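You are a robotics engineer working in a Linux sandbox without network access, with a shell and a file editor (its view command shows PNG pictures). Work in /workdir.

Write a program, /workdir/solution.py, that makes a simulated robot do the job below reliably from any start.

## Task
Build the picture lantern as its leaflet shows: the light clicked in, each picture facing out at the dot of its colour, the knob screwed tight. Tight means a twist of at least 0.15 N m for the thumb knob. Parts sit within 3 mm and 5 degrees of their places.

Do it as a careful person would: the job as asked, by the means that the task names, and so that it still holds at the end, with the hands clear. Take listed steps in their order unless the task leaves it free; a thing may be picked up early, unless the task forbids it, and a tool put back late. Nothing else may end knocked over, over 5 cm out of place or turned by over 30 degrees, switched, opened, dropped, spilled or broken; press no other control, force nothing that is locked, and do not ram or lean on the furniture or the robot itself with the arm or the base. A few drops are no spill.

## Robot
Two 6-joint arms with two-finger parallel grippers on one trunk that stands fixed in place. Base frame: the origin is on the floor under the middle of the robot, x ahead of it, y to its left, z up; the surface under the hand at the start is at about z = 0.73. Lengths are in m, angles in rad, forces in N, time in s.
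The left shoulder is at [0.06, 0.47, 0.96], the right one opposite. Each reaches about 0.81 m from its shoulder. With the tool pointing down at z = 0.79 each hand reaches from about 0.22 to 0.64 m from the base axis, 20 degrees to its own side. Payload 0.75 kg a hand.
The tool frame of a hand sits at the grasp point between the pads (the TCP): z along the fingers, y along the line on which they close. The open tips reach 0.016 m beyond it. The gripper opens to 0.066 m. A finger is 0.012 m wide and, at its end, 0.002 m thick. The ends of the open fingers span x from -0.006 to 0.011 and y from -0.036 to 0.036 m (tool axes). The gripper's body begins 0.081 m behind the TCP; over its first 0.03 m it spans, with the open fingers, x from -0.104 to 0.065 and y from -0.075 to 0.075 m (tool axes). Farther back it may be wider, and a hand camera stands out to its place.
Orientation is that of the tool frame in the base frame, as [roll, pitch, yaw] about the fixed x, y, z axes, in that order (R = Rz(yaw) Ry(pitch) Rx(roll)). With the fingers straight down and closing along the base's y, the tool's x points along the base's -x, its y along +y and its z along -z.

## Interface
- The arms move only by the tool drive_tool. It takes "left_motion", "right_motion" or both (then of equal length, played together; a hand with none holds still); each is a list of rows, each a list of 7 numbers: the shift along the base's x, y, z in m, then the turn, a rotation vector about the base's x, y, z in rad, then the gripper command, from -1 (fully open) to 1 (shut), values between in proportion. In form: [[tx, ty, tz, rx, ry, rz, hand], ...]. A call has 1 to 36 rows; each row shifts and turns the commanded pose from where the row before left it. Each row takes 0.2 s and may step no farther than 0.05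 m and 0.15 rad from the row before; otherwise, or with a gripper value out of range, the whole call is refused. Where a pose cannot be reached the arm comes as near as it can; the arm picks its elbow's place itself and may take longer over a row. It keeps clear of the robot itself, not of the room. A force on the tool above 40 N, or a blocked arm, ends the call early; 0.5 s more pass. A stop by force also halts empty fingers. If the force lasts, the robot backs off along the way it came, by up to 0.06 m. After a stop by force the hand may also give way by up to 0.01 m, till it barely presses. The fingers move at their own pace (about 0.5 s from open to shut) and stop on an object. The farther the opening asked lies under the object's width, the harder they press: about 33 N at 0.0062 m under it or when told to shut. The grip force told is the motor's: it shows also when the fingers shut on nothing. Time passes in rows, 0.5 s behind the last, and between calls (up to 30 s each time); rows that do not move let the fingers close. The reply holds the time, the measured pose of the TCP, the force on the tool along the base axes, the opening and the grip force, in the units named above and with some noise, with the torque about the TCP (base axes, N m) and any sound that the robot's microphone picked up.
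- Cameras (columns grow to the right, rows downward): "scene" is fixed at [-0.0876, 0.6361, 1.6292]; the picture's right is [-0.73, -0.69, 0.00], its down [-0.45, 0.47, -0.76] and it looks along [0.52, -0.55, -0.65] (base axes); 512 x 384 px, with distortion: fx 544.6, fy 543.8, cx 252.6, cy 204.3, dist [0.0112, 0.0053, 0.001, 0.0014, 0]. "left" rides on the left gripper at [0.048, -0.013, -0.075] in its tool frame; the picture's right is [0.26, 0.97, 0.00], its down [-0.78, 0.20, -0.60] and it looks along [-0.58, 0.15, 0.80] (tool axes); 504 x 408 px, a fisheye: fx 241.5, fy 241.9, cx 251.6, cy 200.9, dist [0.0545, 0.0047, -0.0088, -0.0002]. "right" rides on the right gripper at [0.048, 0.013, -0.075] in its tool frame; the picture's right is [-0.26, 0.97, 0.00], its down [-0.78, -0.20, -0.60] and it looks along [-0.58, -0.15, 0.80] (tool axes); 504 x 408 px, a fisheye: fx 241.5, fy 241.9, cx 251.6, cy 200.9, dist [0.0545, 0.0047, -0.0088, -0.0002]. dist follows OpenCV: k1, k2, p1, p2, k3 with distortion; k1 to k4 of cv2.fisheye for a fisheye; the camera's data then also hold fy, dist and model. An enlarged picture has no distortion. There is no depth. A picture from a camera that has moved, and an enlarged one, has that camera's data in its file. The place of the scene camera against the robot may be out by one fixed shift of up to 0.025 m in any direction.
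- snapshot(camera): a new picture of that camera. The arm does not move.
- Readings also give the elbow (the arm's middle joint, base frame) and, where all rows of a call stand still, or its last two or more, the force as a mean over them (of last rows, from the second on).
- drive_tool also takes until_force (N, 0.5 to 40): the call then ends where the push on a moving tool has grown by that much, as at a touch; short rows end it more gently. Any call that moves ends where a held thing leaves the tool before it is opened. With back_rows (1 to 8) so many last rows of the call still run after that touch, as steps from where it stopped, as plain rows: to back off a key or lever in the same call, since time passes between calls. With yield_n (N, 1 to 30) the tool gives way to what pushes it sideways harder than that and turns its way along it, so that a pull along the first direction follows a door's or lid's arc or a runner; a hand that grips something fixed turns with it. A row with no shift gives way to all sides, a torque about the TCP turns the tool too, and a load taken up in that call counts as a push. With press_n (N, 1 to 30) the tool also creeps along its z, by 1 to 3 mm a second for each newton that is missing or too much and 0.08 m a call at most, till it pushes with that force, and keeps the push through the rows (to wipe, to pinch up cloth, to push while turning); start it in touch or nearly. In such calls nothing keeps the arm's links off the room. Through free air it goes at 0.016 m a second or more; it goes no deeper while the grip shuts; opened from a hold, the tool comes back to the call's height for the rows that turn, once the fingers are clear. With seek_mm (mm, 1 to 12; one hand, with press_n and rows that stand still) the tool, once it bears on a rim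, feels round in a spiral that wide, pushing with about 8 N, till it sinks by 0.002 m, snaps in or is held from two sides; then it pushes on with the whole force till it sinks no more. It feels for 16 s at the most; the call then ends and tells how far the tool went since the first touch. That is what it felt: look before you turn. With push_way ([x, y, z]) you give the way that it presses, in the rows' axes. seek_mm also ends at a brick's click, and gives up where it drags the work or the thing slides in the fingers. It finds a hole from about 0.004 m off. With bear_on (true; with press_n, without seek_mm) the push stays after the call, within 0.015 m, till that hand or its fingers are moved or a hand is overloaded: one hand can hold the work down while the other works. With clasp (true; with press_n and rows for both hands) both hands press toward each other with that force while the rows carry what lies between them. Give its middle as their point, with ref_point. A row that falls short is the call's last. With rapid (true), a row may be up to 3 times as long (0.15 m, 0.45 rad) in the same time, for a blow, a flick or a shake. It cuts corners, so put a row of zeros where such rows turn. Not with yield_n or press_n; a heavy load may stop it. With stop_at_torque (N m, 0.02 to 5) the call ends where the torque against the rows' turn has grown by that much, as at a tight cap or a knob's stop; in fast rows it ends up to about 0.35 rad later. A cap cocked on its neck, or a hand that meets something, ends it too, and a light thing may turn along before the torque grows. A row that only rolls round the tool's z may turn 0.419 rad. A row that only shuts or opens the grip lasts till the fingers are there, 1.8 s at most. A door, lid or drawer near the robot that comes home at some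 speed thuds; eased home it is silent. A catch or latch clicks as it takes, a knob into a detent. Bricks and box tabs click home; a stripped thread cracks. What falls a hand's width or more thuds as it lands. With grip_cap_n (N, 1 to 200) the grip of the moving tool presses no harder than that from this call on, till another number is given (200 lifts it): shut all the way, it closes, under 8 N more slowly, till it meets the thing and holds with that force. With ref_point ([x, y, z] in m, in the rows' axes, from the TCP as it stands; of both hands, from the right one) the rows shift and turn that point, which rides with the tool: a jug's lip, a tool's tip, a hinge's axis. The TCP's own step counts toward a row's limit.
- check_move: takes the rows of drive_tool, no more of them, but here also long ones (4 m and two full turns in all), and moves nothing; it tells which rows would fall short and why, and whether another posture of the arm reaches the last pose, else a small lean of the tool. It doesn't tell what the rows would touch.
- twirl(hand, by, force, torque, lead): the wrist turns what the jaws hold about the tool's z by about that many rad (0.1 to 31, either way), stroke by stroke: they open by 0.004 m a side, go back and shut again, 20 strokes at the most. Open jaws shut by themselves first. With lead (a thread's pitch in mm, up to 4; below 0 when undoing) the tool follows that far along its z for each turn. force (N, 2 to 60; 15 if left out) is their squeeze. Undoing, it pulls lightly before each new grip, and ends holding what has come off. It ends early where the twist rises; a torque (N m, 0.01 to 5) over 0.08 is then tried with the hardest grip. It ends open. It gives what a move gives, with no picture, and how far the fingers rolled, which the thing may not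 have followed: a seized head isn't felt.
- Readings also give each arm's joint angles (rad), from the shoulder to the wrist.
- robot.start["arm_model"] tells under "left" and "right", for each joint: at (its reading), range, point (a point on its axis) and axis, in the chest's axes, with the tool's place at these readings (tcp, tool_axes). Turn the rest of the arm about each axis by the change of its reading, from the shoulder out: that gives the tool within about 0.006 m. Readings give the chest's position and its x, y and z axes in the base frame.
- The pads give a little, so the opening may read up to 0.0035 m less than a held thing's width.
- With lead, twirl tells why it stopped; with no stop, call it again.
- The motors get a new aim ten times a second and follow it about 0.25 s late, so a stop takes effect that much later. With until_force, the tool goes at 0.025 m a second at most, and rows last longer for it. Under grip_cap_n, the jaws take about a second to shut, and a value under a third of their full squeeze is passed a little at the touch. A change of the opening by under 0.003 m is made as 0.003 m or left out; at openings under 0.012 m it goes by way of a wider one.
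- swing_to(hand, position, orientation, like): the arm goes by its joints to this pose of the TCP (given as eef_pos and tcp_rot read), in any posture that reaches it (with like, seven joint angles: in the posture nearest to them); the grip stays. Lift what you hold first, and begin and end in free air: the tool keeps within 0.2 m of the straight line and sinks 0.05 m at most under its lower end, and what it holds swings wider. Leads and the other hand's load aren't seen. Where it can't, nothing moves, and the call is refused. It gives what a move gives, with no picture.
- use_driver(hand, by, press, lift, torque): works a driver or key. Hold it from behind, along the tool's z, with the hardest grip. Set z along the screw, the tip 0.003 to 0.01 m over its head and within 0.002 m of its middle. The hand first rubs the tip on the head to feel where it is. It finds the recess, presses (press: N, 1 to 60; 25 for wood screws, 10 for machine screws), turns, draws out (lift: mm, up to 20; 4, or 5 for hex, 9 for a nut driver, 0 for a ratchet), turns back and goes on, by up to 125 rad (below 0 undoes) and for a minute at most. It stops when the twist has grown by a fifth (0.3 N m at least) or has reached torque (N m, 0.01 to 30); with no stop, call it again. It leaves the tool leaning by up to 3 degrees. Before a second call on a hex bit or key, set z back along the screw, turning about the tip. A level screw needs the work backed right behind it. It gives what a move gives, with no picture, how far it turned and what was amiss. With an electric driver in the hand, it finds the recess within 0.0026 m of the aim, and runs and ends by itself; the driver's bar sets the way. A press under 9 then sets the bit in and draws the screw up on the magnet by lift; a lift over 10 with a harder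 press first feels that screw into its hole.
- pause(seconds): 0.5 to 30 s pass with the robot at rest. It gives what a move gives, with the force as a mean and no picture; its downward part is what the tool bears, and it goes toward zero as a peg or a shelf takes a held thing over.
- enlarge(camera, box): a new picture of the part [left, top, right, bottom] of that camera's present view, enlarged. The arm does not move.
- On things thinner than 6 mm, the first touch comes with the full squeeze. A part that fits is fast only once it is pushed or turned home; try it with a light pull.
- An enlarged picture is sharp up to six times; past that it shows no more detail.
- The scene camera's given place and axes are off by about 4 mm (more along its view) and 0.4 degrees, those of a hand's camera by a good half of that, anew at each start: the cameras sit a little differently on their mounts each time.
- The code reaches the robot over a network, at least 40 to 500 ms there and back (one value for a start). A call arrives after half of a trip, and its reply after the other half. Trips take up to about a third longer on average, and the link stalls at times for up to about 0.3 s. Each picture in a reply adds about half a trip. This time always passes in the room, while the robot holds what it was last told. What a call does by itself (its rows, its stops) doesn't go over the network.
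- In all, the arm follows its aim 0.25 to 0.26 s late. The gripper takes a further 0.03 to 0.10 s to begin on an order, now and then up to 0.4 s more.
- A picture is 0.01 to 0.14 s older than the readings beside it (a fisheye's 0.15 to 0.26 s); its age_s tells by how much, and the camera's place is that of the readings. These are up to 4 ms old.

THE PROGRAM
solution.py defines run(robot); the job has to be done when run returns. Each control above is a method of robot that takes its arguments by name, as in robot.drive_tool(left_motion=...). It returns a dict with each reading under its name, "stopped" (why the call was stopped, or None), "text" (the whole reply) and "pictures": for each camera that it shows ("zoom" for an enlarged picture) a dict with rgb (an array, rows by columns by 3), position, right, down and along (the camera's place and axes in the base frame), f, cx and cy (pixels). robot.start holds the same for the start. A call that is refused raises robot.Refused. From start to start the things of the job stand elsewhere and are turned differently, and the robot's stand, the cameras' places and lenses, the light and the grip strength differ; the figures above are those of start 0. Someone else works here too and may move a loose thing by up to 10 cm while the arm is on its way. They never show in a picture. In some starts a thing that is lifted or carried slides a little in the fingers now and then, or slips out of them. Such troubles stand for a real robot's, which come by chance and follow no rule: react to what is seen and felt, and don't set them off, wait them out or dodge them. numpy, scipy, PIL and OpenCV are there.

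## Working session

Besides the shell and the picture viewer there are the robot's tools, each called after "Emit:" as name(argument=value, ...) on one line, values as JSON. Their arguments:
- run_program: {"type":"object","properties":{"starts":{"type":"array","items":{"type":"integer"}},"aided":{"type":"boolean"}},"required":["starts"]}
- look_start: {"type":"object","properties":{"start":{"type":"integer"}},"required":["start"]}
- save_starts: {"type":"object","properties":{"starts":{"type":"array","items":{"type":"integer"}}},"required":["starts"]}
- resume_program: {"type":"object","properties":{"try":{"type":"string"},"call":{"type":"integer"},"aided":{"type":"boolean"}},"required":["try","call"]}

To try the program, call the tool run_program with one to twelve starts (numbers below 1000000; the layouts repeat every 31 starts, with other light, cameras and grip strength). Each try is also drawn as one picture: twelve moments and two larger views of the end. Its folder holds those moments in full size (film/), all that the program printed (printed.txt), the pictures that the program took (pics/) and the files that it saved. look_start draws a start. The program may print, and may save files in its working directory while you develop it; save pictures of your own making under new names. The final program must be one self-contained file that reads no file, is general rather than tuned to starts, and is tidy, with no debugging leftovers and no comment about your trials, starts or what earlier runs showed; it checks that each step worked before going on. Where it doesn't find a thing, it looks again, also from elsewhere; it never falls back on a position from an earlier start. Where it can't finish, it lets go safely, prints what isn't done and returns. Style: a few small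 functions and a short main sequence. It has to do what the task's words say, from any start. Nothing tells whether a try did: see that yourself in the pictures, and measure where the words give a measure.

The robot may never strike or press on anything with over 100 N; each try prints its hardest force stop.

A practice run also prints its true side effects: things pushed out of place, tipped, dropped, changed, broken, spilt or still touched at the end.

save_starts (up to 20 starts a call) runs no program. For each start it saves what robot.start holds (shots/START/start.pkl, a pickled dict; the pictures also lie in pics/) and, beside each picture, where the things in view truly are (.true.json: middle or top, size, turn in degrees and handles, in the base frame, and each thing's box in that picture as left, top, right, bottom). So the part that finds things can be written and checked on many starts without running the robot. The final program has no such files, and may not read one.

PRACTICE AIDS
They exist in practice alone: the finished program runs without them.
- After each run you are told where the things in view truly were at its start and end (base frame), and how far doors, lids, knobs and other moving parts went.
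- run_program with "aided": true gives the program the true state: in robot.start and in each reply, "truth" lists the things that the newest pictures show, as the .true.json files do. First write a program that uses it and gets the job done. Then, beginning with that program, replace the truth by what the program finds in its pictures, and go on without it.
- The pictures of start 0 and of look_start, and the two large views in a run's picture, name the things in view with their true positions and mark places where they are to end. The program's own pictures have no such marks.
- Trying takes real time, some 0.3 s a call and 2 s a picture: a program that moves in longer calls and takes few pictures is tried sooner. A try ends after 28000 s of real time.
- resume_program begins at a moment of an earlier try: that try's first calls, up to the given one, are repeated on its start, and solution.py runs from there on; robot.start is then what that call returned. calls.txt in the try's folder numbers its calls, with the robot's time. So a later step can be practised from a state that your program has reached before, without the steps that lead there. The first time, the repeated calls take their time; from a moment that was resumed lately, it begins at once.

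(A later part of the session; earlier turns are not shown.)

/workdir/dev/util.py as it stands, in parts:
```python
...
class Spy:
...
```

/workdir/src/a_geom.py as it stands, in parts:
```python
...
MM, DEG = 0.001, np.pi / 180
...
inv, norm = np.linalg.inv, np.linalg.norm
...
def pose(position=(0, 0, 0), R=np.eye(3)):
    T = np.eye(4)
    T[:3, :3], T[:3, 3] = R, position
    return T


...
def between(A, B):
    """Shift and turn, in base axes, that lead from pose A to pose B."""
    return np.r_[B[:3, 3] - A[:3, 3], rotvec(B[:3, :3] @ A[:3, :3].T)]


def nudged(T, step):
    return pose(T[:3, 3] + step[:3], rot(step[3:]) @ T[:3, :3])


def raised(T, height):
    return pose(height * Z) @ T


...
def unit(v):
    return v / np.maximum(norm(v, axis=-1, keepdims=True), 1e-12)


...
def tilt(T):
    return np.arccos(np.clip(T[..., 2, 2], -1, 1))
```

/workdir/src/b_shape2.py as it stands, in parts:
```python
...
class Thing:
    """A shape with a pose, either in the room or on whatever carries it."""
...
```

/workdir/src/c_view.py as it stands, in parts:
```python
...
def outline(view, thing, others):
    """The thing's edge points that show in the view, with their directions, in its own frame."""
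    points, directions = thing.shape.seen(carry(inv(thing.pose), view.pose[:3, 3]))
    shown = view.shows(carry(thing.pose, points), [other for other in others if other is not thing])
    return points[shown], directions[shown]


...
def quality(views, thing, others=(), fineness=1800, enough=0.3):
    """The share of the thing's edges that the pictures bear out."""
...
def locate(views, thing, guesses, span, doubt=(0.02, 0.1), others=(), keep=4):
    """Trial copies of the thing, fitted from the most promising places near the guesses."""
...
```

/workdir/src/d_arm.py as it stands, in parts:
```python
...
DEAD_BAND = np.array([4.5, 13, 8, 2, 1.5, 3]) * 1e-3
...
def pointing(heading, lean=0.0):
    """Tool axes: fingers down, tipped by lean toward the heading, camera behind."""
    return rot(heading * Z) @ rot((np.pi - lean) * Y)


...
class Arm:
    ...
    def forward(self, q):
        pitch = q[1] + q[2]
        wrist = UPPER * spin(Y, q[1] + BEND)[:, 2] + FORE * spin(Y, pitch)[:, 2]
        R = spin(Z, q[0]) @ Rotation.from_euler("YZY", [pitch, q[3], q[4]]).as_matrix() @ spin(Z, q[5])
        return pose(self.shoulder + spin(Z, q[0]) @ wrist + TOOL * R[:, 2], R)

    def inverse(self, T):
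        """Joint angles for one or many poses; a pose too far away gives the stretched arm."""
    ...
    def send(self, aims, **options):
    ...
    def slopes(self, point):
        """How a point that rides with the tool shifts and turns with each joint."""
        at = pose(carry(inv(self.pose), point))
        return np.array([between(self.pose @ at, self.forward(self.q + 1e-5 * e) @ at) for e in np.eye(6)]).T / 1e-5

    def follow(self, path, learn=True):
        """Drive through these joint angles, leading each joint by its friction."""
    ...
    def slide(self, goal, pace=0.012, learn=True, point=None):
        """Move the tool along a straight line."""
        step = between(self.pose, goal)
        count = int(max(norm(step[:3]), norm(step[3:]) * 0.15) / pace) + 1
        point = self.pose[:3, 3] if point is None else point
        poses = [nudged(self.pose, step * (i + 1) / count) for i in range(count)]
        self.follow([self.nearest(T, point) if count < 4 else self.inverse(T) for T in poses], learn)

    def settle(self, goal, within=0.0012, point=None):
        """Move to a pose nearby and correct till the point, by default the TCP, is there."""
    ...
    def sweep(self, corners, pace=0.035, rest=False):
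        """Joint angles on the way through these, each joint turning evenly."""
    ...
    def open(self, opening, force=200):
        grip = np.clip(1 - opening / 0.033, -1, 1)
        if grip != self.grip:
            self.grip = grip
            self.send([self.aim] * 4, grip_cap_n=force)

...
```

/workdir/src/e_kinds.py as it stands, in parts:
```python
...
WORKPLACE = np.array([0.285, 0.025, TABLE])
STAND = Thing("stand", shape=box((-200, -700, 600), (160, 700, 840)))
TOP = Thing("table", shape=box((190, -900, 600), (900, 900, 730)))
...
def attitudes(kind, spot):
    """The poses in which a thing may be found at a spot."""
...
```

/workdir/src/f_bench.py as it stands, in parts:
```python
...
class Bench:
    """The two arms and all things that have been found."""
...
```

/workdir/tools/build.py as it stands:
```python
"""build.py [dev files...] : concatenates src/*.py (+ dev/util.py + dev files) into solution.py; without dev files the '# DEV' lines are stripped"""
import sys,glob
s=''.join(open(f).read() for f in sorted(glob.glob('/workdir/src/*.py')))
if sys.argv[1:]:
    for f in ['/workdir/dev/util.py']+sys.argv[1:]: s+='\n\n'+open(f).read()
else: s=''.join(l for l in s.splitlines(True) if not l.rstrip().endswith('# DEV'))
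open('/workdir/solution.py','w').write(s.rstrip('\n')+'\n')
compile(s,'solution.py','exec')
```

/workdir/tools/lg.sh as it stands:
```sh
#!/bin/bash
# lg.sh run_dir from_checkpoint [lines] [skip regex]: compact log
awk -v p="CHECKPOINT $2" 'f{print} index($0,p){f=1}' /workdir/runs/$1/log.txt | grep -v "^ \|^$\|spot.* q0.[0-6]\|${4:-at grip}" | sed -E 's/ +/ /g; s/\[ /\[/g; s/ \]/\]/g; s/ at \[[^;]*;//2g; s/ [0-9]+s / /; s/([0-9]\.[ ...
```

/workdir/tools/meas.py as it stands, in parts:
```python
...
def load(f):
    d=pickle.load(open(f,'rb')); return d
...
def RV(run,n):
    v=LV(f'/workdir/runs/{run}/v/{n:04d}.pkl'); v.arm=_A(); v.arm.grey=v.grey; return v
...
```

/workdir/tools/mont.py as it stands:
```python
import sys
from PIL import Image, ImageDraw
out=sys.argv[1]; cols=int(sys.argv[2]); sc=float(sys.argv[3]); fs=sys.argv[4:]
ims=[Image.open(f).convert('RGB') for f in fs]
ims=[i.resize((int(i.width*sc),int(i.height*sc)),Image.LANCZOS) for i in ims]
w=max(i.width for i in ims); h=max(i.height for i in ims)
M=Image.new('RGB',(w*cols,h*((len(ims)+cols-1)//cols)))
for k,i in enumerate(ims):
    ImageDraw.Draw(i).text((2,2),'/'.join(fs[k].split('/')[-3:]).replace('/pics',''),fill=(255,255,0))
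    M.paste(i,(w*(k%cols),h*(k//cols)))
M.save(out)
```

View /workdir/tmp/a.png

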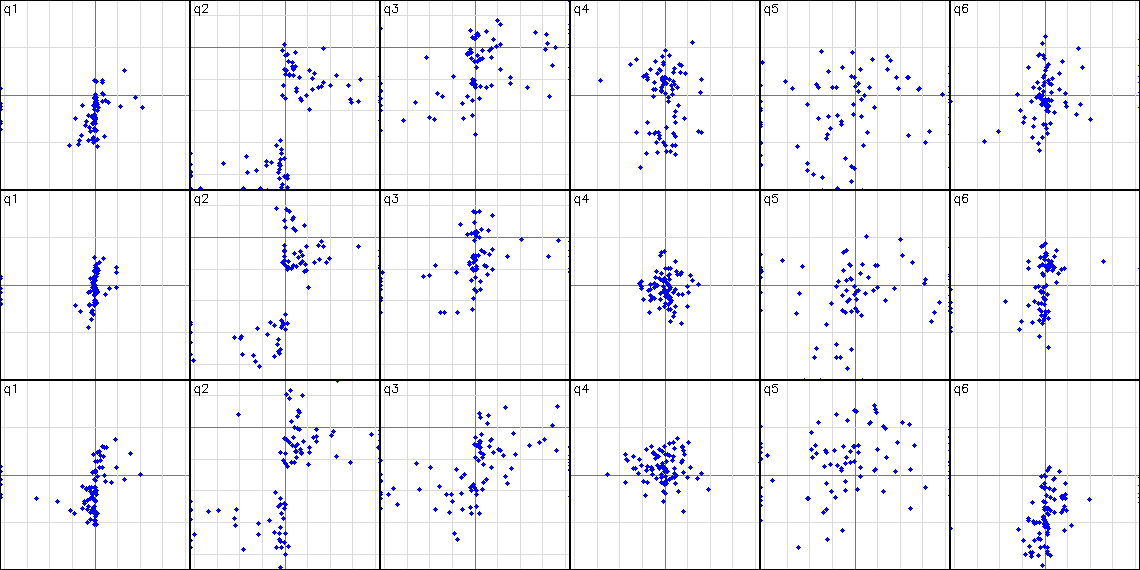

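```bash
cd /workdir && cat dev/t4.py; ls runs | tr '\n' ' '; for r in 014 015 016; do ls -d runs/${r}*; done; sed -E 's/ +/ /g' runs/016_start0/log.txt | tail -32 | cut -c1-140
```

```text
def run(robot):
    robot=Spy(robot); bench=Bench(robot); arm=bench.right
    home=pose([0.305,0.025,0.93],pointing(bearing(WORKPLACE-arm.shoulder)))
    bench.travel(arm,home)
    def series(name,f,n):
        o=[]; q0=arm.q
        for i in range(n):
            arm.note(f(i)); o.append((arm.q-q0)*1e3)
        o=np.array(o).round().astype(int); print(name,*['j%d %s'%(j,' '.join(map(str,o[:,j]))) for j in (1,2,3,4)],sep=' | ')
    row=lambda *v:[*v,*[0]*(6-len(v)),-1]
    series('pause',lambda i:robot.pause(seconds=0.5),8)
    series('zero1',lambda i:robot.drive_tool(right_motion=[row()]),8)
    series('zero5',lambda i:robot.drive_tool(right_motion=[row()]*5),6)
    series('roll',lambda i:robot.drive_tool(right_motion=[row(0,0,0,0,0,0.002)]),8)
    series('pause',lambda i:robot.pause(seconds=0.5),6)
    series('down1',lambda i:robot.drive_tool(right_motion=[row(0,0,-0.001)]),16)
    series('pause',lambda i:robot.pause(seconds=0.5),6)
    series('down5',lambda i:robot.drive_tool(right_motion=[row(0,0,-0.0004)]*5),12)
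    series('out',lambda i:robot.drive_tool(right_motion=[row(0.00024,0.00044)]),14)
    series('in',lambda i:robot.drive_tool(right_motion=[row(-0.00024,-0.00044)]),16)
    print(arm.reply['text'][:900])
001_start0 003_start0 004_start0 005_start0 005_start1 005_start2 005_start3 006_start1 007_start0 007_start1 007_start2 008_start0 008_start14 008_start17 008_start4 008_start5 008_start8 009_start14 009_start4 009_start8 010_start0 010_start8 011_start0 011_start8 012_start0 012_start8 013_start0 013_start8 014_start3 014_start8 015_start8 016_start8 017_start0 017_start1 017_start15 018_start0 019_start0 019_start1 019_start15 019_start8 runs/014_start3
runs/014_start8
runs/015_start8
runs/016_start8sed: can't read runs/016_start0/log.txt: No such file or directory
```

```bash
cd /workdir && cut -c1-900 runs/016_start8/printed.txt | head -24
```

```text
pause | j1 1 1 2 3 3 3 3 3 | j2 -1 -3 -4 -5 -5 -6 -6 -6 | j3 0 0 0 0 0 0 0 0 | j4 1 1 2 2 2 3 3 3
zero1 | j1 0 1 1 1 1 1 1 1 | j2 0 -1 -1 -1 -2 -2 -2 -1 | j3 0 0 0 0 0 0 0 0 | j4 0 0 0 0 1 1 1 0
zero5 | j1 1 1 1 1 1 2 | j2 -1 -1 -1 -1 -1 -3 | j3 0 0 0 0 0 0 | j4 1 0 0 0 0 1
roll | j1 0 0 0 0 -1 -1 1 0 | j2 0 0 1 2 3 3 0 1 | j3 0 0 0 0 2 2 1 3 | j4 0 0 -1 -4 -4 -4 -2 -3
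pause | j1 -1 0 -2 -2 -3 0 | j2 1 1 6 6 7 3 | j3 0 0 -5 -5 -5 -5 | j4 -1 -1 -5 -5 -5 -2
down1 | j1 0 0 1 0 -1 -1 -1 -1 0 -1 -1 -1 0 1 0 1 | j2 4 5 13 15 16 23 29 30 30 38 42 44 41 49 50 56 | j3 0 0 0 0 0 0 0 0 0 0 0 0 0 0 0 0 | j4 -7 -9 -12 -13 -16 -22 -28 -29 -29 -37 -42 -42 -41 -48 -50 -55
pause | j1 0 -1 -1 -1 -1 -1 | j2 0 2 2 1 0 0 | j3 2 2 2 2 2 2 | j4 7 5 5 5 6 6
down5 | j1 0 -1 1 0 0 0 0 0 2 3 4 3 | j2 0 9 11 16 23 31 33 41 41 48 48 56 | j3 0 0 0 0 0 0 0 0 0 0 0 0 | j4 -2 -15 -19 -26 -32 -40 -44 -51 -55 -62 -63 -73
out | j1 0 0 0 5 5 11 12 19 18 19 24 25 27 28 | j2 1 1 1 0 -1 -14 -15 -25 -24 -26 -37 -39 -41 -45 | j3 0 0 0 0 0 0 0 0 0 0 0 0 0 0 | j4 0 0 -1 4 5 11 12 15 13 15 20 21 21 23
in | j1 1 1 1 2 2 1 1 1 1 2 1 1 -2 -2 -7 -8 | j2 -2 -2 -2 -4 1 10 9 18 18 20 25 30 45 41 51 53 | j3 0 0 0 0 0 0 2 1 1 1 1 1 1 1 1 1 | j4 1 1 1 0 -2 -8 -7 -11 -11 -11 -14 -15 -25 -21 -26 -27
t: 104.9
left_eef_pos: [0.4703, 0.3203, 0.9705]
left_tcp_rot: [3.133, -0.019, 3.136]
left_ft_force: [-1.0, -0.1, -0.4]
left_moment: [0.01, 0.03, 0.01]
left_width: 0.0659
left_finger_force: 0.0
left_joint angles: [0.351, 0.305, 0.0, 1.461, -0.002, 1.398, 0.344]
left_elbow: [0.198, 0.4201, 1.2281]
right_eef_pos: [0.3049, 0.0232, 0.8787]
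right_tcp_rot: [3.142, -0.018, -2.01]
right_ft_force: [5.2, 10.9, -0.3]
right_moment: [-0.09, 0.03, -0.02]
right_width: 0.0659
```

```bash
cd /workdir && sed -i 's/(160, 700, 840)/(177, 700, 842)/' src/e_kinds.py && cat > dev/t4.py <<'E'
def run(robot):
    robot=Spy(robot); bench=Bench(robot); arm=bench.left; rng=np.random.default_rng(1)
    foot=pose([0,0,0.069]); NOISE=np.array([2,3,6,5,5,3])*1e-3
    def v0(G): arm.slide(G,0.003,False,(arm.pose@foot)[:3,3])
    def v1(G,gain=0.5):
        e=between(arm.pose@foot,G@foot); d=np.r_[gain*e[:2],e[2],gain*e[3:]]
        arm.send([nudged(arm.aim@foot,d)@inv(foot)]*2); arm.droop=arm.q-arm.inverse(arm.aim)+DEAD_BAND*arm.way
    def v2(G,gain=0.4):
        change=arm.inverse(G)-arm.q
        free=(change*arm.way>0)|(np.abs(change)>[0.004,0.007,0.014,0,0,0]); free[3:]=True
        S=arm.slopes((arm.pose@foot)[:3,3])*np.array([1,1,0.3,0.04,0.04,0.1])[:,None]
        q=arm.q+free*change+np.linalg.lstsq(S*free,S@(change*~free),rcond=1e-4)[0]
        arm.follow([q],False); e=arm.q-q; arm.droop+=e-(1-gain)*e.clip(-NOISE,NOISE)
    def v3(G,gain=0.5):
        e=between(arm.pose@foot,G@foot); S=arm.slopes((arm.pose@foot)[:3,3])
        dq=np.r_[0,0,0,np.linalg.solve(S[[0,1,5],3:],gain*e[[0,1,5]])]
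        arm.send([arm.forward(arm.inverse(raised(arm.aim,e[2]))+dq)]*2); arm.droop=arm.q-arm.inverse(arm.aim)+DEAD_BAND*arm.way
    def v4(G):
        change=arm.inverse(G)-arm.q; S=arm.slopes((arm.pose@foot)[:3,3]); free=np.array([0,1,0,1,1,1],bool)
        S=S*np.array([1,1,1,0.01,0.01,0.1])[:,None]
        q=arm.q+np.linalg.lstsq(S*free,S@change,rcond=1e-4)[0]
        arm.way[2]=0; arm.follow([q],False); e=arm.q-q; arm.droop+=(e-0.6*e.clip(-NOISE,NOISE))*free
    R={}
    for rep in range(6):
        at=np.array([0.285,0.025,0.89])+0.046*np.array([np.cos(rep),np.sin(rep),0]); G=pose(at,pointing(rep*0.5-1.5))
        for name,v in dict(v0=v0,v1=v1,v2=v2,v3=v3,v4=v4).items():
            arm.follow(arm.sweep([arm.inverse(raised(G,0.06))])); arm.slide(raised(G,0.018))
            if name=='v0': arm.settle(raised(G,0.004),0.001,(arm.pose@foot)[:3,3])
            else:
                for h in (14,10,7,4): (v2 if name=='v4' and h>7 else v)(raised(G,h*MM))
            for h in (1,-2,-5):
                v(raised(G,h*MM)); e=between(raised(G,h*MM)@foot,arm.pose@foot)*1e3; r=unit((at-arm.shoulder)*[1,1,0])
                R.setdefault(name,[]).append([e[:3]@r,e[:3]@np.cross(Z,r),e[2],norm(e[3:5]),e[5]])
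    for k,v in R.items(): v=np.array(v); print(k,'rms',np.sqrt((v**2).mean(0)),'max',np.abs(v).max(0)[:3])
E
python3 tools/build.py dev/t4.py && python3 tools/mock.py 8
```

```text
start 8: v0 rms [0.11 0.02 0.05 2.   0.31] max [0.2  0.04 0.08]
v1 rms [0.02 0.   0.   0.01 0.04] max [0.04 0.   0.  ]
v2 rms [0.13 0.02 0.02 0.09 0.34] max [0.17 0.03 0.02]
v3 rms [0.02 0.   0.   2.94 0.04] max [0.04 0.   0.  ]
v4 rms [ 0.49  0.02  0.27 13.7   0.13] max [0.72 0.03 0.44]
   calls 252 pics 0 t 311 cpu 0
```

Emit:
run_program(starts=[8,15])

```text
start 8: the program crashed; ended at 9 s after 5 calls; force stops 0; side effects: none; picture: runs/020_start8/film.png
truly, at the start (base frame, m): lantern base middle [0.534, 0.051, 0.743], turned -19.0 degrees; corner post middle [0.49, 0.375, 0.79], turned -90.0 degrees; corner post middle [0.49, 0.315, 0.79], turned -90.0 degrees; corner post middle [0.49, 0.255, 0.79], turned -90.0 degrees; corner post middle [0.49, 0.195, 0.79], turned -90.0 degrees; blue picture panel middle [0.633, 0.345, 0.779], turned -90.0 degrees; orange picture panel middle [0.56, 0.345, 0.779], turned -90.0 degrees; green picture panel middle [0.56, 0.225, 0.779], turned -90.0 degrees; purple picture panel middle [0.633, 0.225, 0.779], turned -90.0 degrees; light globe middle [0.415, -0.083, 0.751], turned 59.0 degrees; ceiling plate middle [0.561, -0.196, 0.772], turned 87.0 degrees; lantern roof middle [0.662, -0.401, 0.762], turned -30.0 degrees; light module middle [0.49, -0.335, 0.752], turned 180.0 degrees; thumb knob middle [0.434, -0.174, 0.746], turned 79.0 degrees; lantern wall board middle [0.56, 0.285, 0.738], turned -90.0 degrees; lantern roof board middle [0.56, -0.245, 0.738], turned -90.0 degrees
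truly, at the end (base frame, m): lantern base middle [0.534, 0.051, 0.743], turned -19.0 degrees; corner post middle [0.49, 0.375, 0.79], turned -90.0 degrees; corner post middle [0.49, 0.315, 0.79], turned -90.0 degrees; corner post middle [0.49, 0.255, 0.79], turned -90.0 degrees; corner post middle [0.49, 0.195, 0.79], turned -90.0 degrees; blue picture panel middle [0.633, 0.345, 0.779], turned -90.0 degrees; orange picture panel middle [0.56, 0.345, 0.779], turned -90.0 degrees; green picture panel middle [0.56, 0.225, 0.779], turned -90.0 degrees; purple picture panel middle [0.633, 0.225, 0.779], turned -90.0 degrees; light globe middle [0.415, -0.083, 0.751], turned 59.0 degrees; ceiling plate middle [0.561, -0.196, 0.772], turned 87.0 degrees; lantern roof middle [0.662, -0.401, 0.762], turned -30.0 degrees; light module middle [0.49, -0.335, 0.752], turned 180.0 degrees; thumb knob middle [0.434, -0.174, 0.746], turned 79.0 degrees; lantern wall board middle [0.56, 0.285, 0.738], turned -90.0 degrees; lantern roof board middle [0.56, -0.245, 0.738], turned -90.0 degrees
Traceback (most recent call last):
  File "solution.py", line 1507, in run
    if name=='v0': arm.settle(raised(G,0.004),0.001,(arm.pose@foot)[:3,3])
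                   ~~~~~~~~~~^^^^^^^^^^^^^^^^^^^^^^^^^^^^^^^^^^^^^^^^^^^^^
  File "solution.py", line 588, in settle
    self.slide(goal, point=(self.pose @ at)[:3, 3])
    ~~~~~~~~~~^^^^^^^^^^^^^^^^^^^^^^^^^^^^^^^^^^^^^
  File "solution.py", line 579, in slide
    self.follow([self.nearest(T, point) if count < 4 else self.inverse(T) for T in poses], learn)
    ~~~~~~~~~~~^^^^^^^^^^^^^^^^^^^^^^^^^^^^^^^^^^^^^^^^^^^^^^^^^^^^^^^^^^^^^^^^^^^^^^^^^^^^^^^^^^
  File "solution.py", line 562, in follow
    self.send(aims + aims[-1:])
    ~~~~~~~~~^^^^^^^^^^^^^^^^^^
  File "solution.py", line 544, in send
    raise Failure(self.reply["stopped"])
<run_path>.Failure: stopped in row 3 (left hand): the arm was blocked (hand on the other arm); the commanded pose is now the measured one

start 15: the program crashed; ended at 67 s after 46 calls; force stops 0; side effects: none; picture: runs/020_start15/film.png
truly, at the start (base frame, m): lantern base middle [0.59, 0.029, 0.743], turned -82.0 degrees; corner post middle [0.501, 0.371, 0.79], turned -95.0 degrees; corner post middle [0.496, 0.311, 0.79], turned -95.0 degrees; corner post middle [0.491, 0.252, 0.79], turned -95.0 degrees; corner post middle [0.487, 0.192, 0.79], turned -95.0 degrees; blue picture panel middle [0.641, 0.33, 0.779], turned -95.0 degrees; orange picture panel middle [0.569, 0.336, 0.779], turned -95.0 degrees; green picture panel middle [0.559, 0.216, 0.779], turned -95.0 degrees; purple picture panel middle [0.631, 0.21, 0.779], turned -95.0 degrees; light globe middle [0.423, -0.035, 0.751], turned 161.0 degrees; ceiling plate middle [0.556, -0.176, 0.772], turned 141.0 degrees; lantern roof middle [0.611, -0.362, 0.764], turned -149.0 degrees; light module middle [0.49, -0.335, 0.752], turned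 180.0 degrees; thumb knob middle [0.422, -0.235, 0.739], turned 12.0 degrees; lantern roof board middle [0.56, -0.245, 0.738], turned -90.0 degrees; lantern wall board middle [0.564, 0.276, 0.738], turned -95.0 degrees
truly, at the end (base frame, m): lantern base middle [0.59, 0.029, 0.743], turned -82.0 degrees; corner post middle [0.501, 0.371, 0.79], turned -95.0 degrees; corner post middle [0.496, 0.311, 0.79], turned -95.0 degrees; corner post middle [0.491, 0.252, 0.79], turned -95.0 degrees; corner post middle [0.487, 0.192, 0.79], turned -95.0 degrees; blue picture panel middle [0.641, 0.33, 0.779], turned -95.0 degrees; orange picture panel middle [0.569, 0.336, 0.779], turned -95.0 degrees; green picture panel middle [0.559, 0.216, 0.779], turned -95.0 degrees; purple picture panel middle [0.631, 0.21, 0.779], turned -95.0 degrees; light globe middle [0.423, -0.035, 0.751], turned 161.0 degrees; ceiling plate middle [0.556, -0.176, 0.772], turned 141.0 degrees; lantern roof middle [0.611, -0.362, 0.764], turned -149.0 degrees; light module middle [0.49, -0.335, 0.752], turned 180.0 degrees; thumb knob middle [0.422, -0.235, 0.739], turned 12.0 degrees; lantern wall board middle [0.564, 0.276, 0.738], turned -95.0 degrees; lantern roof board middle [0.56, -0.245, 0.738], turned -90.0 degrees
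Traceback (most recent call last):
  File "solution.py", line 1506, in run
    arm.follow(arm.sweep([arm.inverse(raised(G,0.06))])); arm.slide(raised(G,0.018))
    ~~~~~~~~~~^^^^^^^^^^^^^^^^^^^^^^^^^^^^^^^^^^^^^^^^^^
  File "solution.py", line 562, in follow
    self.send(aims + aims[-1:])
    ~~~~~~~~~^^^^^^^^^^^^^^^^^^
  File "solution.py", line 544, in send
    raise Failure(self.reply["stopped"])
<run_path>.Failure: stopped in row 5 (left hand): the arm was blocked; the commanded pose is now the measured one
```

```bash
cd /workdir && sed -i 's/^    R={}/    R={}; bench.travel(bench.right,bench.right.home); bench.travel(arm,pose([0.3,0.05,0.96],pointing(-1.5)))/; s/,v3=v3,v4=v4)/,v3=v3)/' dev/t4.py && python3 tools/build.py dev/t4.py && python3 tools/mock.py 8 | tail -1
```

```text
   calls 202 pics 0 t 254 cpu 0
```

Emit:
run_program(starts=[8,15])

```text
start 8: the program ran to its end; ended at 241 s after 205 calls; force stops 0; side effects: none; picture: runs/021_start8/film.png
truly, at the start (base frame, m): lantern base middle [0.534, 0.051, 0.743], turned -19.0 degrees; corner post middle [0.49, 0.375, 0.79], turned -90.0 degrees; corner post middle [0.49, 0.315, 0.79], turned -90.0 degrees; corner post middle [0.49, 0.255, 0.79], turned -90.0 degrees; corner post middle [0.49, 0.195, 0.79], turned -90.0 degrees; blue picture panel middle [0.633, 0.345, 0.779], turned -90.0 degrees; orange picture panel middle [0.56, 0.345, 0.779], turned -90.0 degrees; green picture panel middle [0.56, 0.225, 0.779], turned -90.0 degrees; purple picture panel middle [0.633, 0.225, 0.779], turned -90.0 degrees; light globe middle [0.415, -0.083, 0.751], turned 59.0 degrees; ceiling plate middle [0.561, -0.196, 0.772], turned 87.0 degrees; lantern roof middle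 [0.662, -0.401, 0.762], turned -30.0 degrees; light module middle [0.49, -0.335, 0.752], turned 180.0 degrees; thumb knob middle [0.434, -0.174, 0.746], turned 79.0 degrees; lantern wall board middle [0.56, 0.285, 0.738], turned -90.0 degrees; lantern roof board middle [0.56, -0.245, 0.738], turned -90.0 degrees
truly, at the end (base frame, m): lantern base middle [0.534, 0.051, 0.743], turned -19.0 degrees; corner post middle [0.49, 0.375, 0.79], turned -90.0 degrees; corner post middle [0.49, 0.315, 0.79], turned -90.0 degrees; corner post middle [0.49, 0.255, 0.79], turned -90.0 degrees; corner post middle [0.49, 0.195, 0.79], turned -90.0 degrees; blue picture panel middle [0.633, 0.345, 0.779], turned -90.0 degrees; orange picture panel middle [0.56, 0.345, 0.779], turned -90.0 degrees; green picture panel middle [0.56, 0.225, 0.779], turned -90.0 degrees; purple picture panel middle [0.633, 0.225, 0.779], turned -90.0 degrees; light globe middle [0.415, -0.083, 0.751], turned 59.0 degrees; ceiling plate middle [0.561, -0.196, 0.772], turned 87.0 degrees; lantern roof middle [0.662, -0.401, 0.762], turned -30.0 degrees; light module middle [0.49, -0.335, 0.752], turned 180.0 degrees; thumb knob middle [0.434, -0.174, 0.746], turned 79.0 degrees; lantern roof board middle [0.56, -0.245, 0.738], turned -90.0 degrees; yellow t-shirt middle [0.434, -0.728, 0.768], its own corners (two of the hem, then the upper outer ends) [[0.418, -0.748, 0.735], [0.427, -0.697, 0.736], [0.398, -0.644, 0.735], [0.485, -0.774, 0.735]], the middle of its top edge [0.43, -0.702, 0.804], 18% lying open
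v0 rms [0.86 0.48 1.45 5.19 2.21] max [2.77 1.26 3.4 ]
v1 rms [0.55 0.98 0.69 4.03 2.97] max [1.15 2.3  1.9 ]
v2 rms [1.01 0.42 1.27 5.39 1.71] max [3.86 0.92 3.39]
v3 rms [0.48 0.65 0.7  6.63 2.23] max [0.88 2.35 1.7 ]

start 15: the program ran to its end; ended at 316 s after 214 calls; force stops 0; side effects: none; picture: runs/021_start15/film.png
truly, at the start (base frame, m): lantern base middle [0.59, 0.029, 0.743], turned -82.0 degrees; corner post middle [0.501, 0.371, 0.79], turned -95.0 degrees; corner post middle [0.496, 0.311, 0.79], turned -95.0 degrees; corner post middle [0.491, 0.252, 0.79], turned -95.0 degrees; corner post middle [0.487, 0.192, 0.79], turned -95.0 degrees; blue picture panel middle [0.641, 0.33, 0.779], turned -95.0 degrees; orange picture panel middle [0.569, 0.336, 0.779], turned -95.0 degrees; green picture panel middle [0.559, 0.216, 0.779], turned -95.0 degrees; purple picture panel middle [0.631, 0.21, 0.779], turned -95.0 degrees; light globe middle [0.423, -0.035, 0.751], turned 161.0 degrees; ceiling plate middle [0.556, -0.176, 0.772], turned 141.0 degrees; lantern roof middle [0.611, -0.362, 0.764], turned -149.0 degrees; light module middle [0.49, -0.335, 0.752], turned 180.0 degrees; thumb knob middle [0.422, -0.235, 0.739], turned 12.0 degrees; lantern roof board middle [0.56, -0.245, 0.738], turned -90.0 degrees; lantern wall board middle [0.564, 0.276, 0.738], turned -95.0 degrees
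truly, at the end (base frame, m): lantern base middle [0.59, 0.029, 0.743], turned -82.0 degrees; corner post middle [0.501, 0.371, 0.79], turned -95.0 degrees; corner post middle [0.496, 0.311, 0.79], turned -95.0 degrees; corner post middle [0.491, 0.252, 0.79], turned -95.0 degrees; corner post middle [0.487, 0.192, 0.79], turned -95.0 degrees; blue picture panel middle [0.641, 0.33, 0.779], turned -95.0 degrees; orange picture panel middle [0.569, 0.336, 0.779], turned -95.0 degrees; green picture panel middle [0.559, 0.216, 0.779], turned -95.0 degrees; purple picture panel middle [0.631, 0.21, 0.779], turned -95.0 degrees; light globe middle [0.423, -0.035, 0.751], turned 161.0 degrees; ceiling plate middle [0.556, -0.176, 0.772], turned 141.0 degrees; lantern roof middle [0.611, -0.362, 0.764], turned -149.0 degrees; light module middle [0.49, -0.335, 0.752], turned 180.0 degrees; thumb knob middle [0.422, -0.235, 0.739], turned 12.0 degrees; lantern roof board middle [0.56, -0.245, 0.738], turned -90.0 degrees; lantern wall board middle [0.564, 0.276, 0.738], turned -95.0 degrees
v0 rms [1.94 0.78 1.9  8.76 3.29] max [4.63 1.63 3.51]
v1 rms [1.02 1.52 1.11 4.66 2.49] max [2.41 2.87 2.7 ]
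v2 rms [0.83 0.66 0.8  3.58 3.01] max [1.35 1.12 1.9 ]
v3 rms [ 0.73  0.56  0.72 10.19  2.69] max [1.18 1.   1.3 ]
```

```bash
cd /workdir && grep "light" runs/019_start8/log.txt | grep -v observe | sed -E 's/ +/ /g' | cut -c1-110 | head -24; grep "inspect.*kit\|rack parts" runs/019_start1/log.txt | cut -c1-150; python3 tools/mont.py tmp/a.png 2 0.7 runs/019_start8/o/0160_insp*png runs/019_start1/o/0336_*png runs/019_start1/o/*inspect_kit*png
```

```text
74 137s spot [74] light q0.47 at [ 373.9 -606.3 755.9] tilt 90.5 yaw -81.7; 0.996 0.828 True
75 137s spot [75] light q0.67 at [462.6 11.4 719.6] tilt 0.2 yaw 0.1; 0.328 0.61 True
76 137s spot [76] light q0.45 at [ 520.4 -606.2 789.9] tilt 178.5 yaw -179.9; 0.995 0.192 True
88 146s spot [88] light q0.06 at [ 233.5 -430.3 760.4] tilt 90.7 yaw 155.2; 0.995 0.431 True
89 146s spot [89] light q0.54 at [151.9 198. 744.8] tilt 98.2 yaw 179.8; 0.672 1.0 True
90 146s spot [90] light q0.80 at [ 485. -343.9 738.7] tilt 1.3 yaw -0.7; 0.996 0.446 True
160 260s inspect [157, 160] light q0.93 at [ 485.1 -341.8 759.7] tilt 179.1 yaw 178.7;
160 260s plan light right 4.493 41.41 60.0
160 260s plan light right 2.485 56.174 40.0
160 260s plan light right 2.711 42.274 50.0
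160 260s plan light right 2.757 42.274 50.0
160 260s plan light right 2.757 42.274 50.0
160 260s plan light right 4.409 41.41 60.0
160 260s plan light right 2.494 56.174 40.0
160 260s plan light right 2.63 42.274 50.0
160 260s plan light right 2.778 42.274 50.0
160 260s plan light right 2.778 42.274 50.0
160 260s plan light right 2.781 42.274 50.0
160 260s plan light right 2.795 42.274 50.0
160 260s plan light right 2.484 56.174 40.0
160 260s plan light right 2.885 42.274 50.0
160 260s plan light right 2.868 42.274 50.0
160 260s plan light right 3.077 42.274 50.0
160 260s plan light right 2.529 56.174 40.0
147 304s inspect [144, 147] kit q0.78 at [548.7 335.2 727. ] tilt 0.5 yaw 0.4;
147 304s rack parts [np.float64(0.78), np.float64(0.7), np.float64(0.68), np.float64(0.61), np.float64(0.82), np.float64(0.75), np.float64(0.81), np.f
```

View /workdir/tmp/a.png

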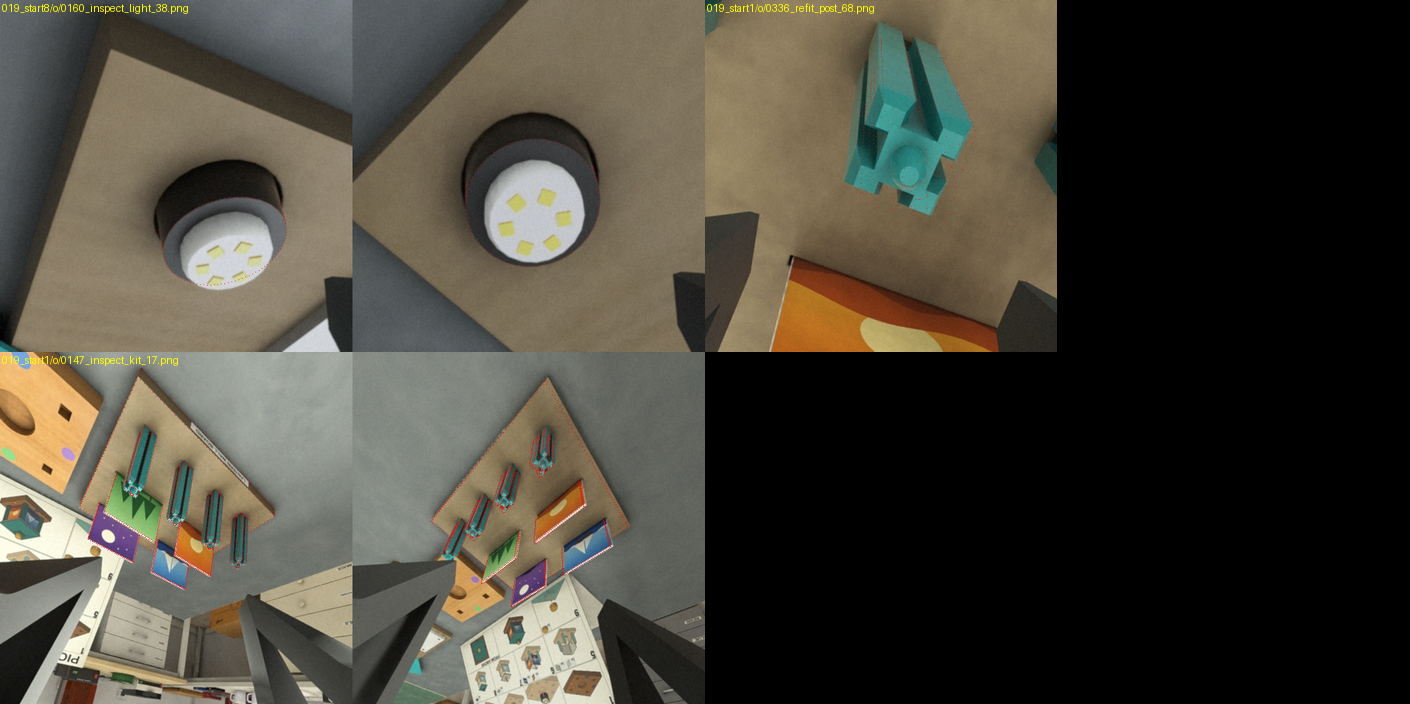

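```bash
cd /workdir && tools/lg.sh 019_start1 find 40 "refit\|at grip\|obs" | head -14; grep -c "NO ROUTE" runs/019_*/log.txt; ls runs/019_start1/film; python3 tools/mont.py tmp/a.png 3 0.9 $(ls runs/019_start1/film/* | sed -n 6,11p)
```

```text
182 inspect [179, 182] knob q0.9 at [446.1 50.4 727.2] tilt 1.7 yaw -0.2;
182 plan knob left 0.402 11.281 10.0
191 shut 26.9 26.3 [-0.0 0.6 0.2 3.6 -6.6 1.1]
200 put [-1.1 1.1 -0.4 3.2 1.4 1.6]
210 inspect [207, 210] knob q0.9 at [301.5 299. 727.1] tilt 0.3 yaw 1.8;
210 plan base left 0.599 10.021 10.021
223 shut 52.6 26.0 [0.3 0.9 -1.1 -4.6 -3.1 -0.8]
227 hauled [6.3 6.4 -0.3 2.7 -1.3 11.9]
236 inspect [233, 236] base q0.8 at [290.9 31.7 724.3] tilt 1.8 yaw -2.6;
236 CHECKPOINT base 236
242 inspect [239, 242] at [485.8 -297.4 735.8] tilt 2.6 yaw -0.5;
242 plan light right 0.114 2.622 1.753
252 shut 42.6 25.8 [0.4 0.0 2.0 5.8 -0.5 3.1]
269 align [0.6 -1.2 14.6 -4.6 -7.1 -5.7]
runs/019_start0/log.txt:0
runs/019_start1/log.txt:0
runs/019_start15/log.txt:0
runs/019_start8/log.txt:0
00_0s.png
01_22s.png
02_53s.png
03_82s.png
04_116s.png
05_150s.png
06_187s.png
07_243s.png
08_312s.png
09_412s.png
10_509s.png
11_622s.png
```

View /workdir/tmp/a.png

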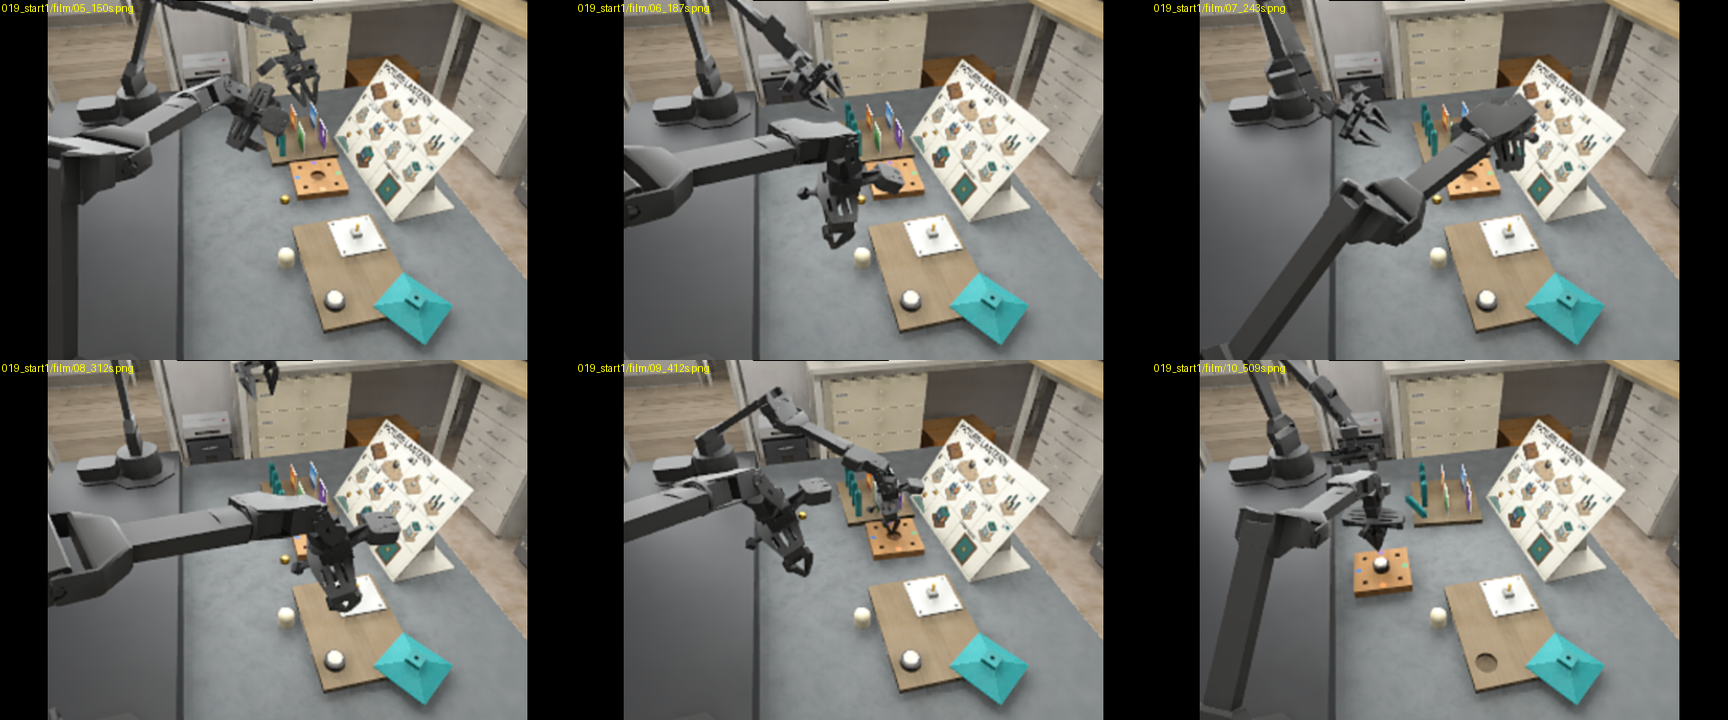

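```bash
cd /workdir && cat > tmp/rank.py <<'E'
exec(open('/workdir/tools/meas.py').read())
import re
seen=set()
for f in sorted(glob.glob('/workdir/runs/01[2-9]*/o/*inspect_[lgk][iln]*pkl')):
    run=f.split('/')[-3]; d=load(f); k,T=d['things'][0]
    if k=='kit': continue
    views=[]
    for n,P in d['views']:
        v=RV(run,n); v.pose=P; views.append(v)
    others=[Thing(a,b) for a,b in d['others']]; t=Thing(k,T)
    tr=locate(views,t,attitudes(k,t.middle),0.025,(0.02,0.2),others,12); best={}
    for x in tr:
        c=int(round(tilt(x.pose)/DEG/45))*45; N=sum(len(outline(v,x,others)[0]) for v in views); q=(x.quality+quality(views,x,others,4000,0.7))/2
        if c not in best or q*N**.25>best[c][0]*best[c][1]**.25: best[c]=(q,N)
    print(run,k,*['%d: %.2f N%d s%.2f |'%(c,q,N,q*N**.25) for c,(q,N) in sorted(best.items(),key=lambda i:-i[1][0])[:3]])
E
python3 tmp/rank.py
```

```text
013_start0 globe 0: 0.91 N256 s3.63 | 180: 0.56 N466 s2.62 | 45: 0.49 N243 s1.95 |
013_start0 knob 0: 0.94 N132 s3.19 | 45: 0.63 N145 s2.18 |
013_start0 light 0: 0.90 N380 s3.99 | 180: 0.87 N226 s3.37 | 90: 0.43 N300 s1.79 |
013_start8 globe 0: 0.88 N256 s3.53 | 180: 0.59 N466 s2.73 | 45: 0.47 N244 s1.87 |
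013_start8 globe 0: 0.84 N256 s3.38 | 180: 0.58 N466 s2.69 | 45: 0.45 N244 s1.77 |
013_start8 knob 45: 0.92 N118 s3.02 | 0: 0.77 N121 s2.57 | 90: 0.76 N131 s2.56 |
013_start8 light 0: 0.95 N370 s4.15 | 180: 0.86 N227 s3.35 | 90: 0.36 N270 s1.45 |
013_start8 light 0: 0.94 N365 s4.11 | 180: 0.88 N226 s3.39 | 90: 0.38 N271 s1.55 |
017_start0 light 0: 0.94 N377 s4.13 | 180: 0.91 N224 s3.51 | 90: 0.46 N284 s1.88 |
017_start1 knob 0: 0.81 N126 s2.70 | 45: 0.75 N138 s2.58 |
017_start15 globe 0: 0.88 N250 s3.49 | 180: 0.55 N466 s2.57 | 45: 0.46 N240 s1.83 |
017_start15 globe 0: 0.86 N256 s3.43 | 180: 0.52 N466 s2.42 | 45: 0.46 N246 s1.82 |
017_start15 light 0: 0.96 N383 s4.24 | 180: 0.94 N230 s3.66 | 90: 0.40 N293 s1.65 |
018_start0 globe 0: 0.90 N253 s3.59 | 180: 0.59 N466 s2.74 | 45: 0.46 N244 s1.82 |
019_start0 light 180: 0.93 N222 s3.59 | 0: 0.92 N378 s4.05 | 90: 0.44 N281 s1.81 |
019_start0 globe 0: 0.90 N253 s3.58 | 180: 0.56 N466 s2.61 | 45: 0.51 N245 s2.02 |
019_start1 knob 0: 0.80 N126 s2.68 | 45: 0.78 N138 s2.67 | 90: 0.54 N147 s1.89 |
019_start1 knob 0: 0.95 N138 s3.27 | 45: 0.57 N139 s1.96 | 90: 0.41 N140 s1.42 |
019_start1 light 0: 0.71 N375 s3.12 | 180: 0.70 N230 s2.73 | 90: 0.40 N284 s1.66 |
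019_start1 globe 0: 0.79 N256 s3.17 | 180: 0.51 N466 s2.36 | 45: 0.45 N259 s1.79 |
019_start15 globe 0: 0.88 N253 s3.51 | 180: 0.49 N466 s2.26 | 45: 0.44 N240 s1.72 |
019_start15 globe 0: 0.86 N256 s3.45 | 180: 0.49 N463 s2.25 | 45: 0.44 N240 s1.74 |
019_start15 light 0: 0.96 N380 s4.22 | 180: 0.93 N228 s3.62 | 90: 0.42 N284 s1.73 |
019_start15 globe 0: 0.86 N256 s3.43 | 180: 0.54 N463 s2.51 | 45: 0.50 N246 s1.98 |
019_start8 globe 0: 0.88 N256 s3.52 | 180: 0.58 N466 s2.69 | 45: 0.46 N244 s1.80 |
019_start8 globe 0: 0.83 N256 s3.31 | 180: 0.59 N466 s2.74 | 45: 0.51 N246 s2.03 |
019_start8 light 0: 0.93 N367 s4.09 | 180: 0.88 N226 s3.43 | 90: 0.38 N276 s1.54 |
019_start8 light 0: 0.93 N371 s4.09 | 180: 0.86 N226 s3.35 | 90: 0.39 N269 s1.58 |
019_start8 globe 0: 0.83 N256 s3.31 | 180: 0.58 N466 s2.70 | 45: 0.48 N246 s1.92 |
```

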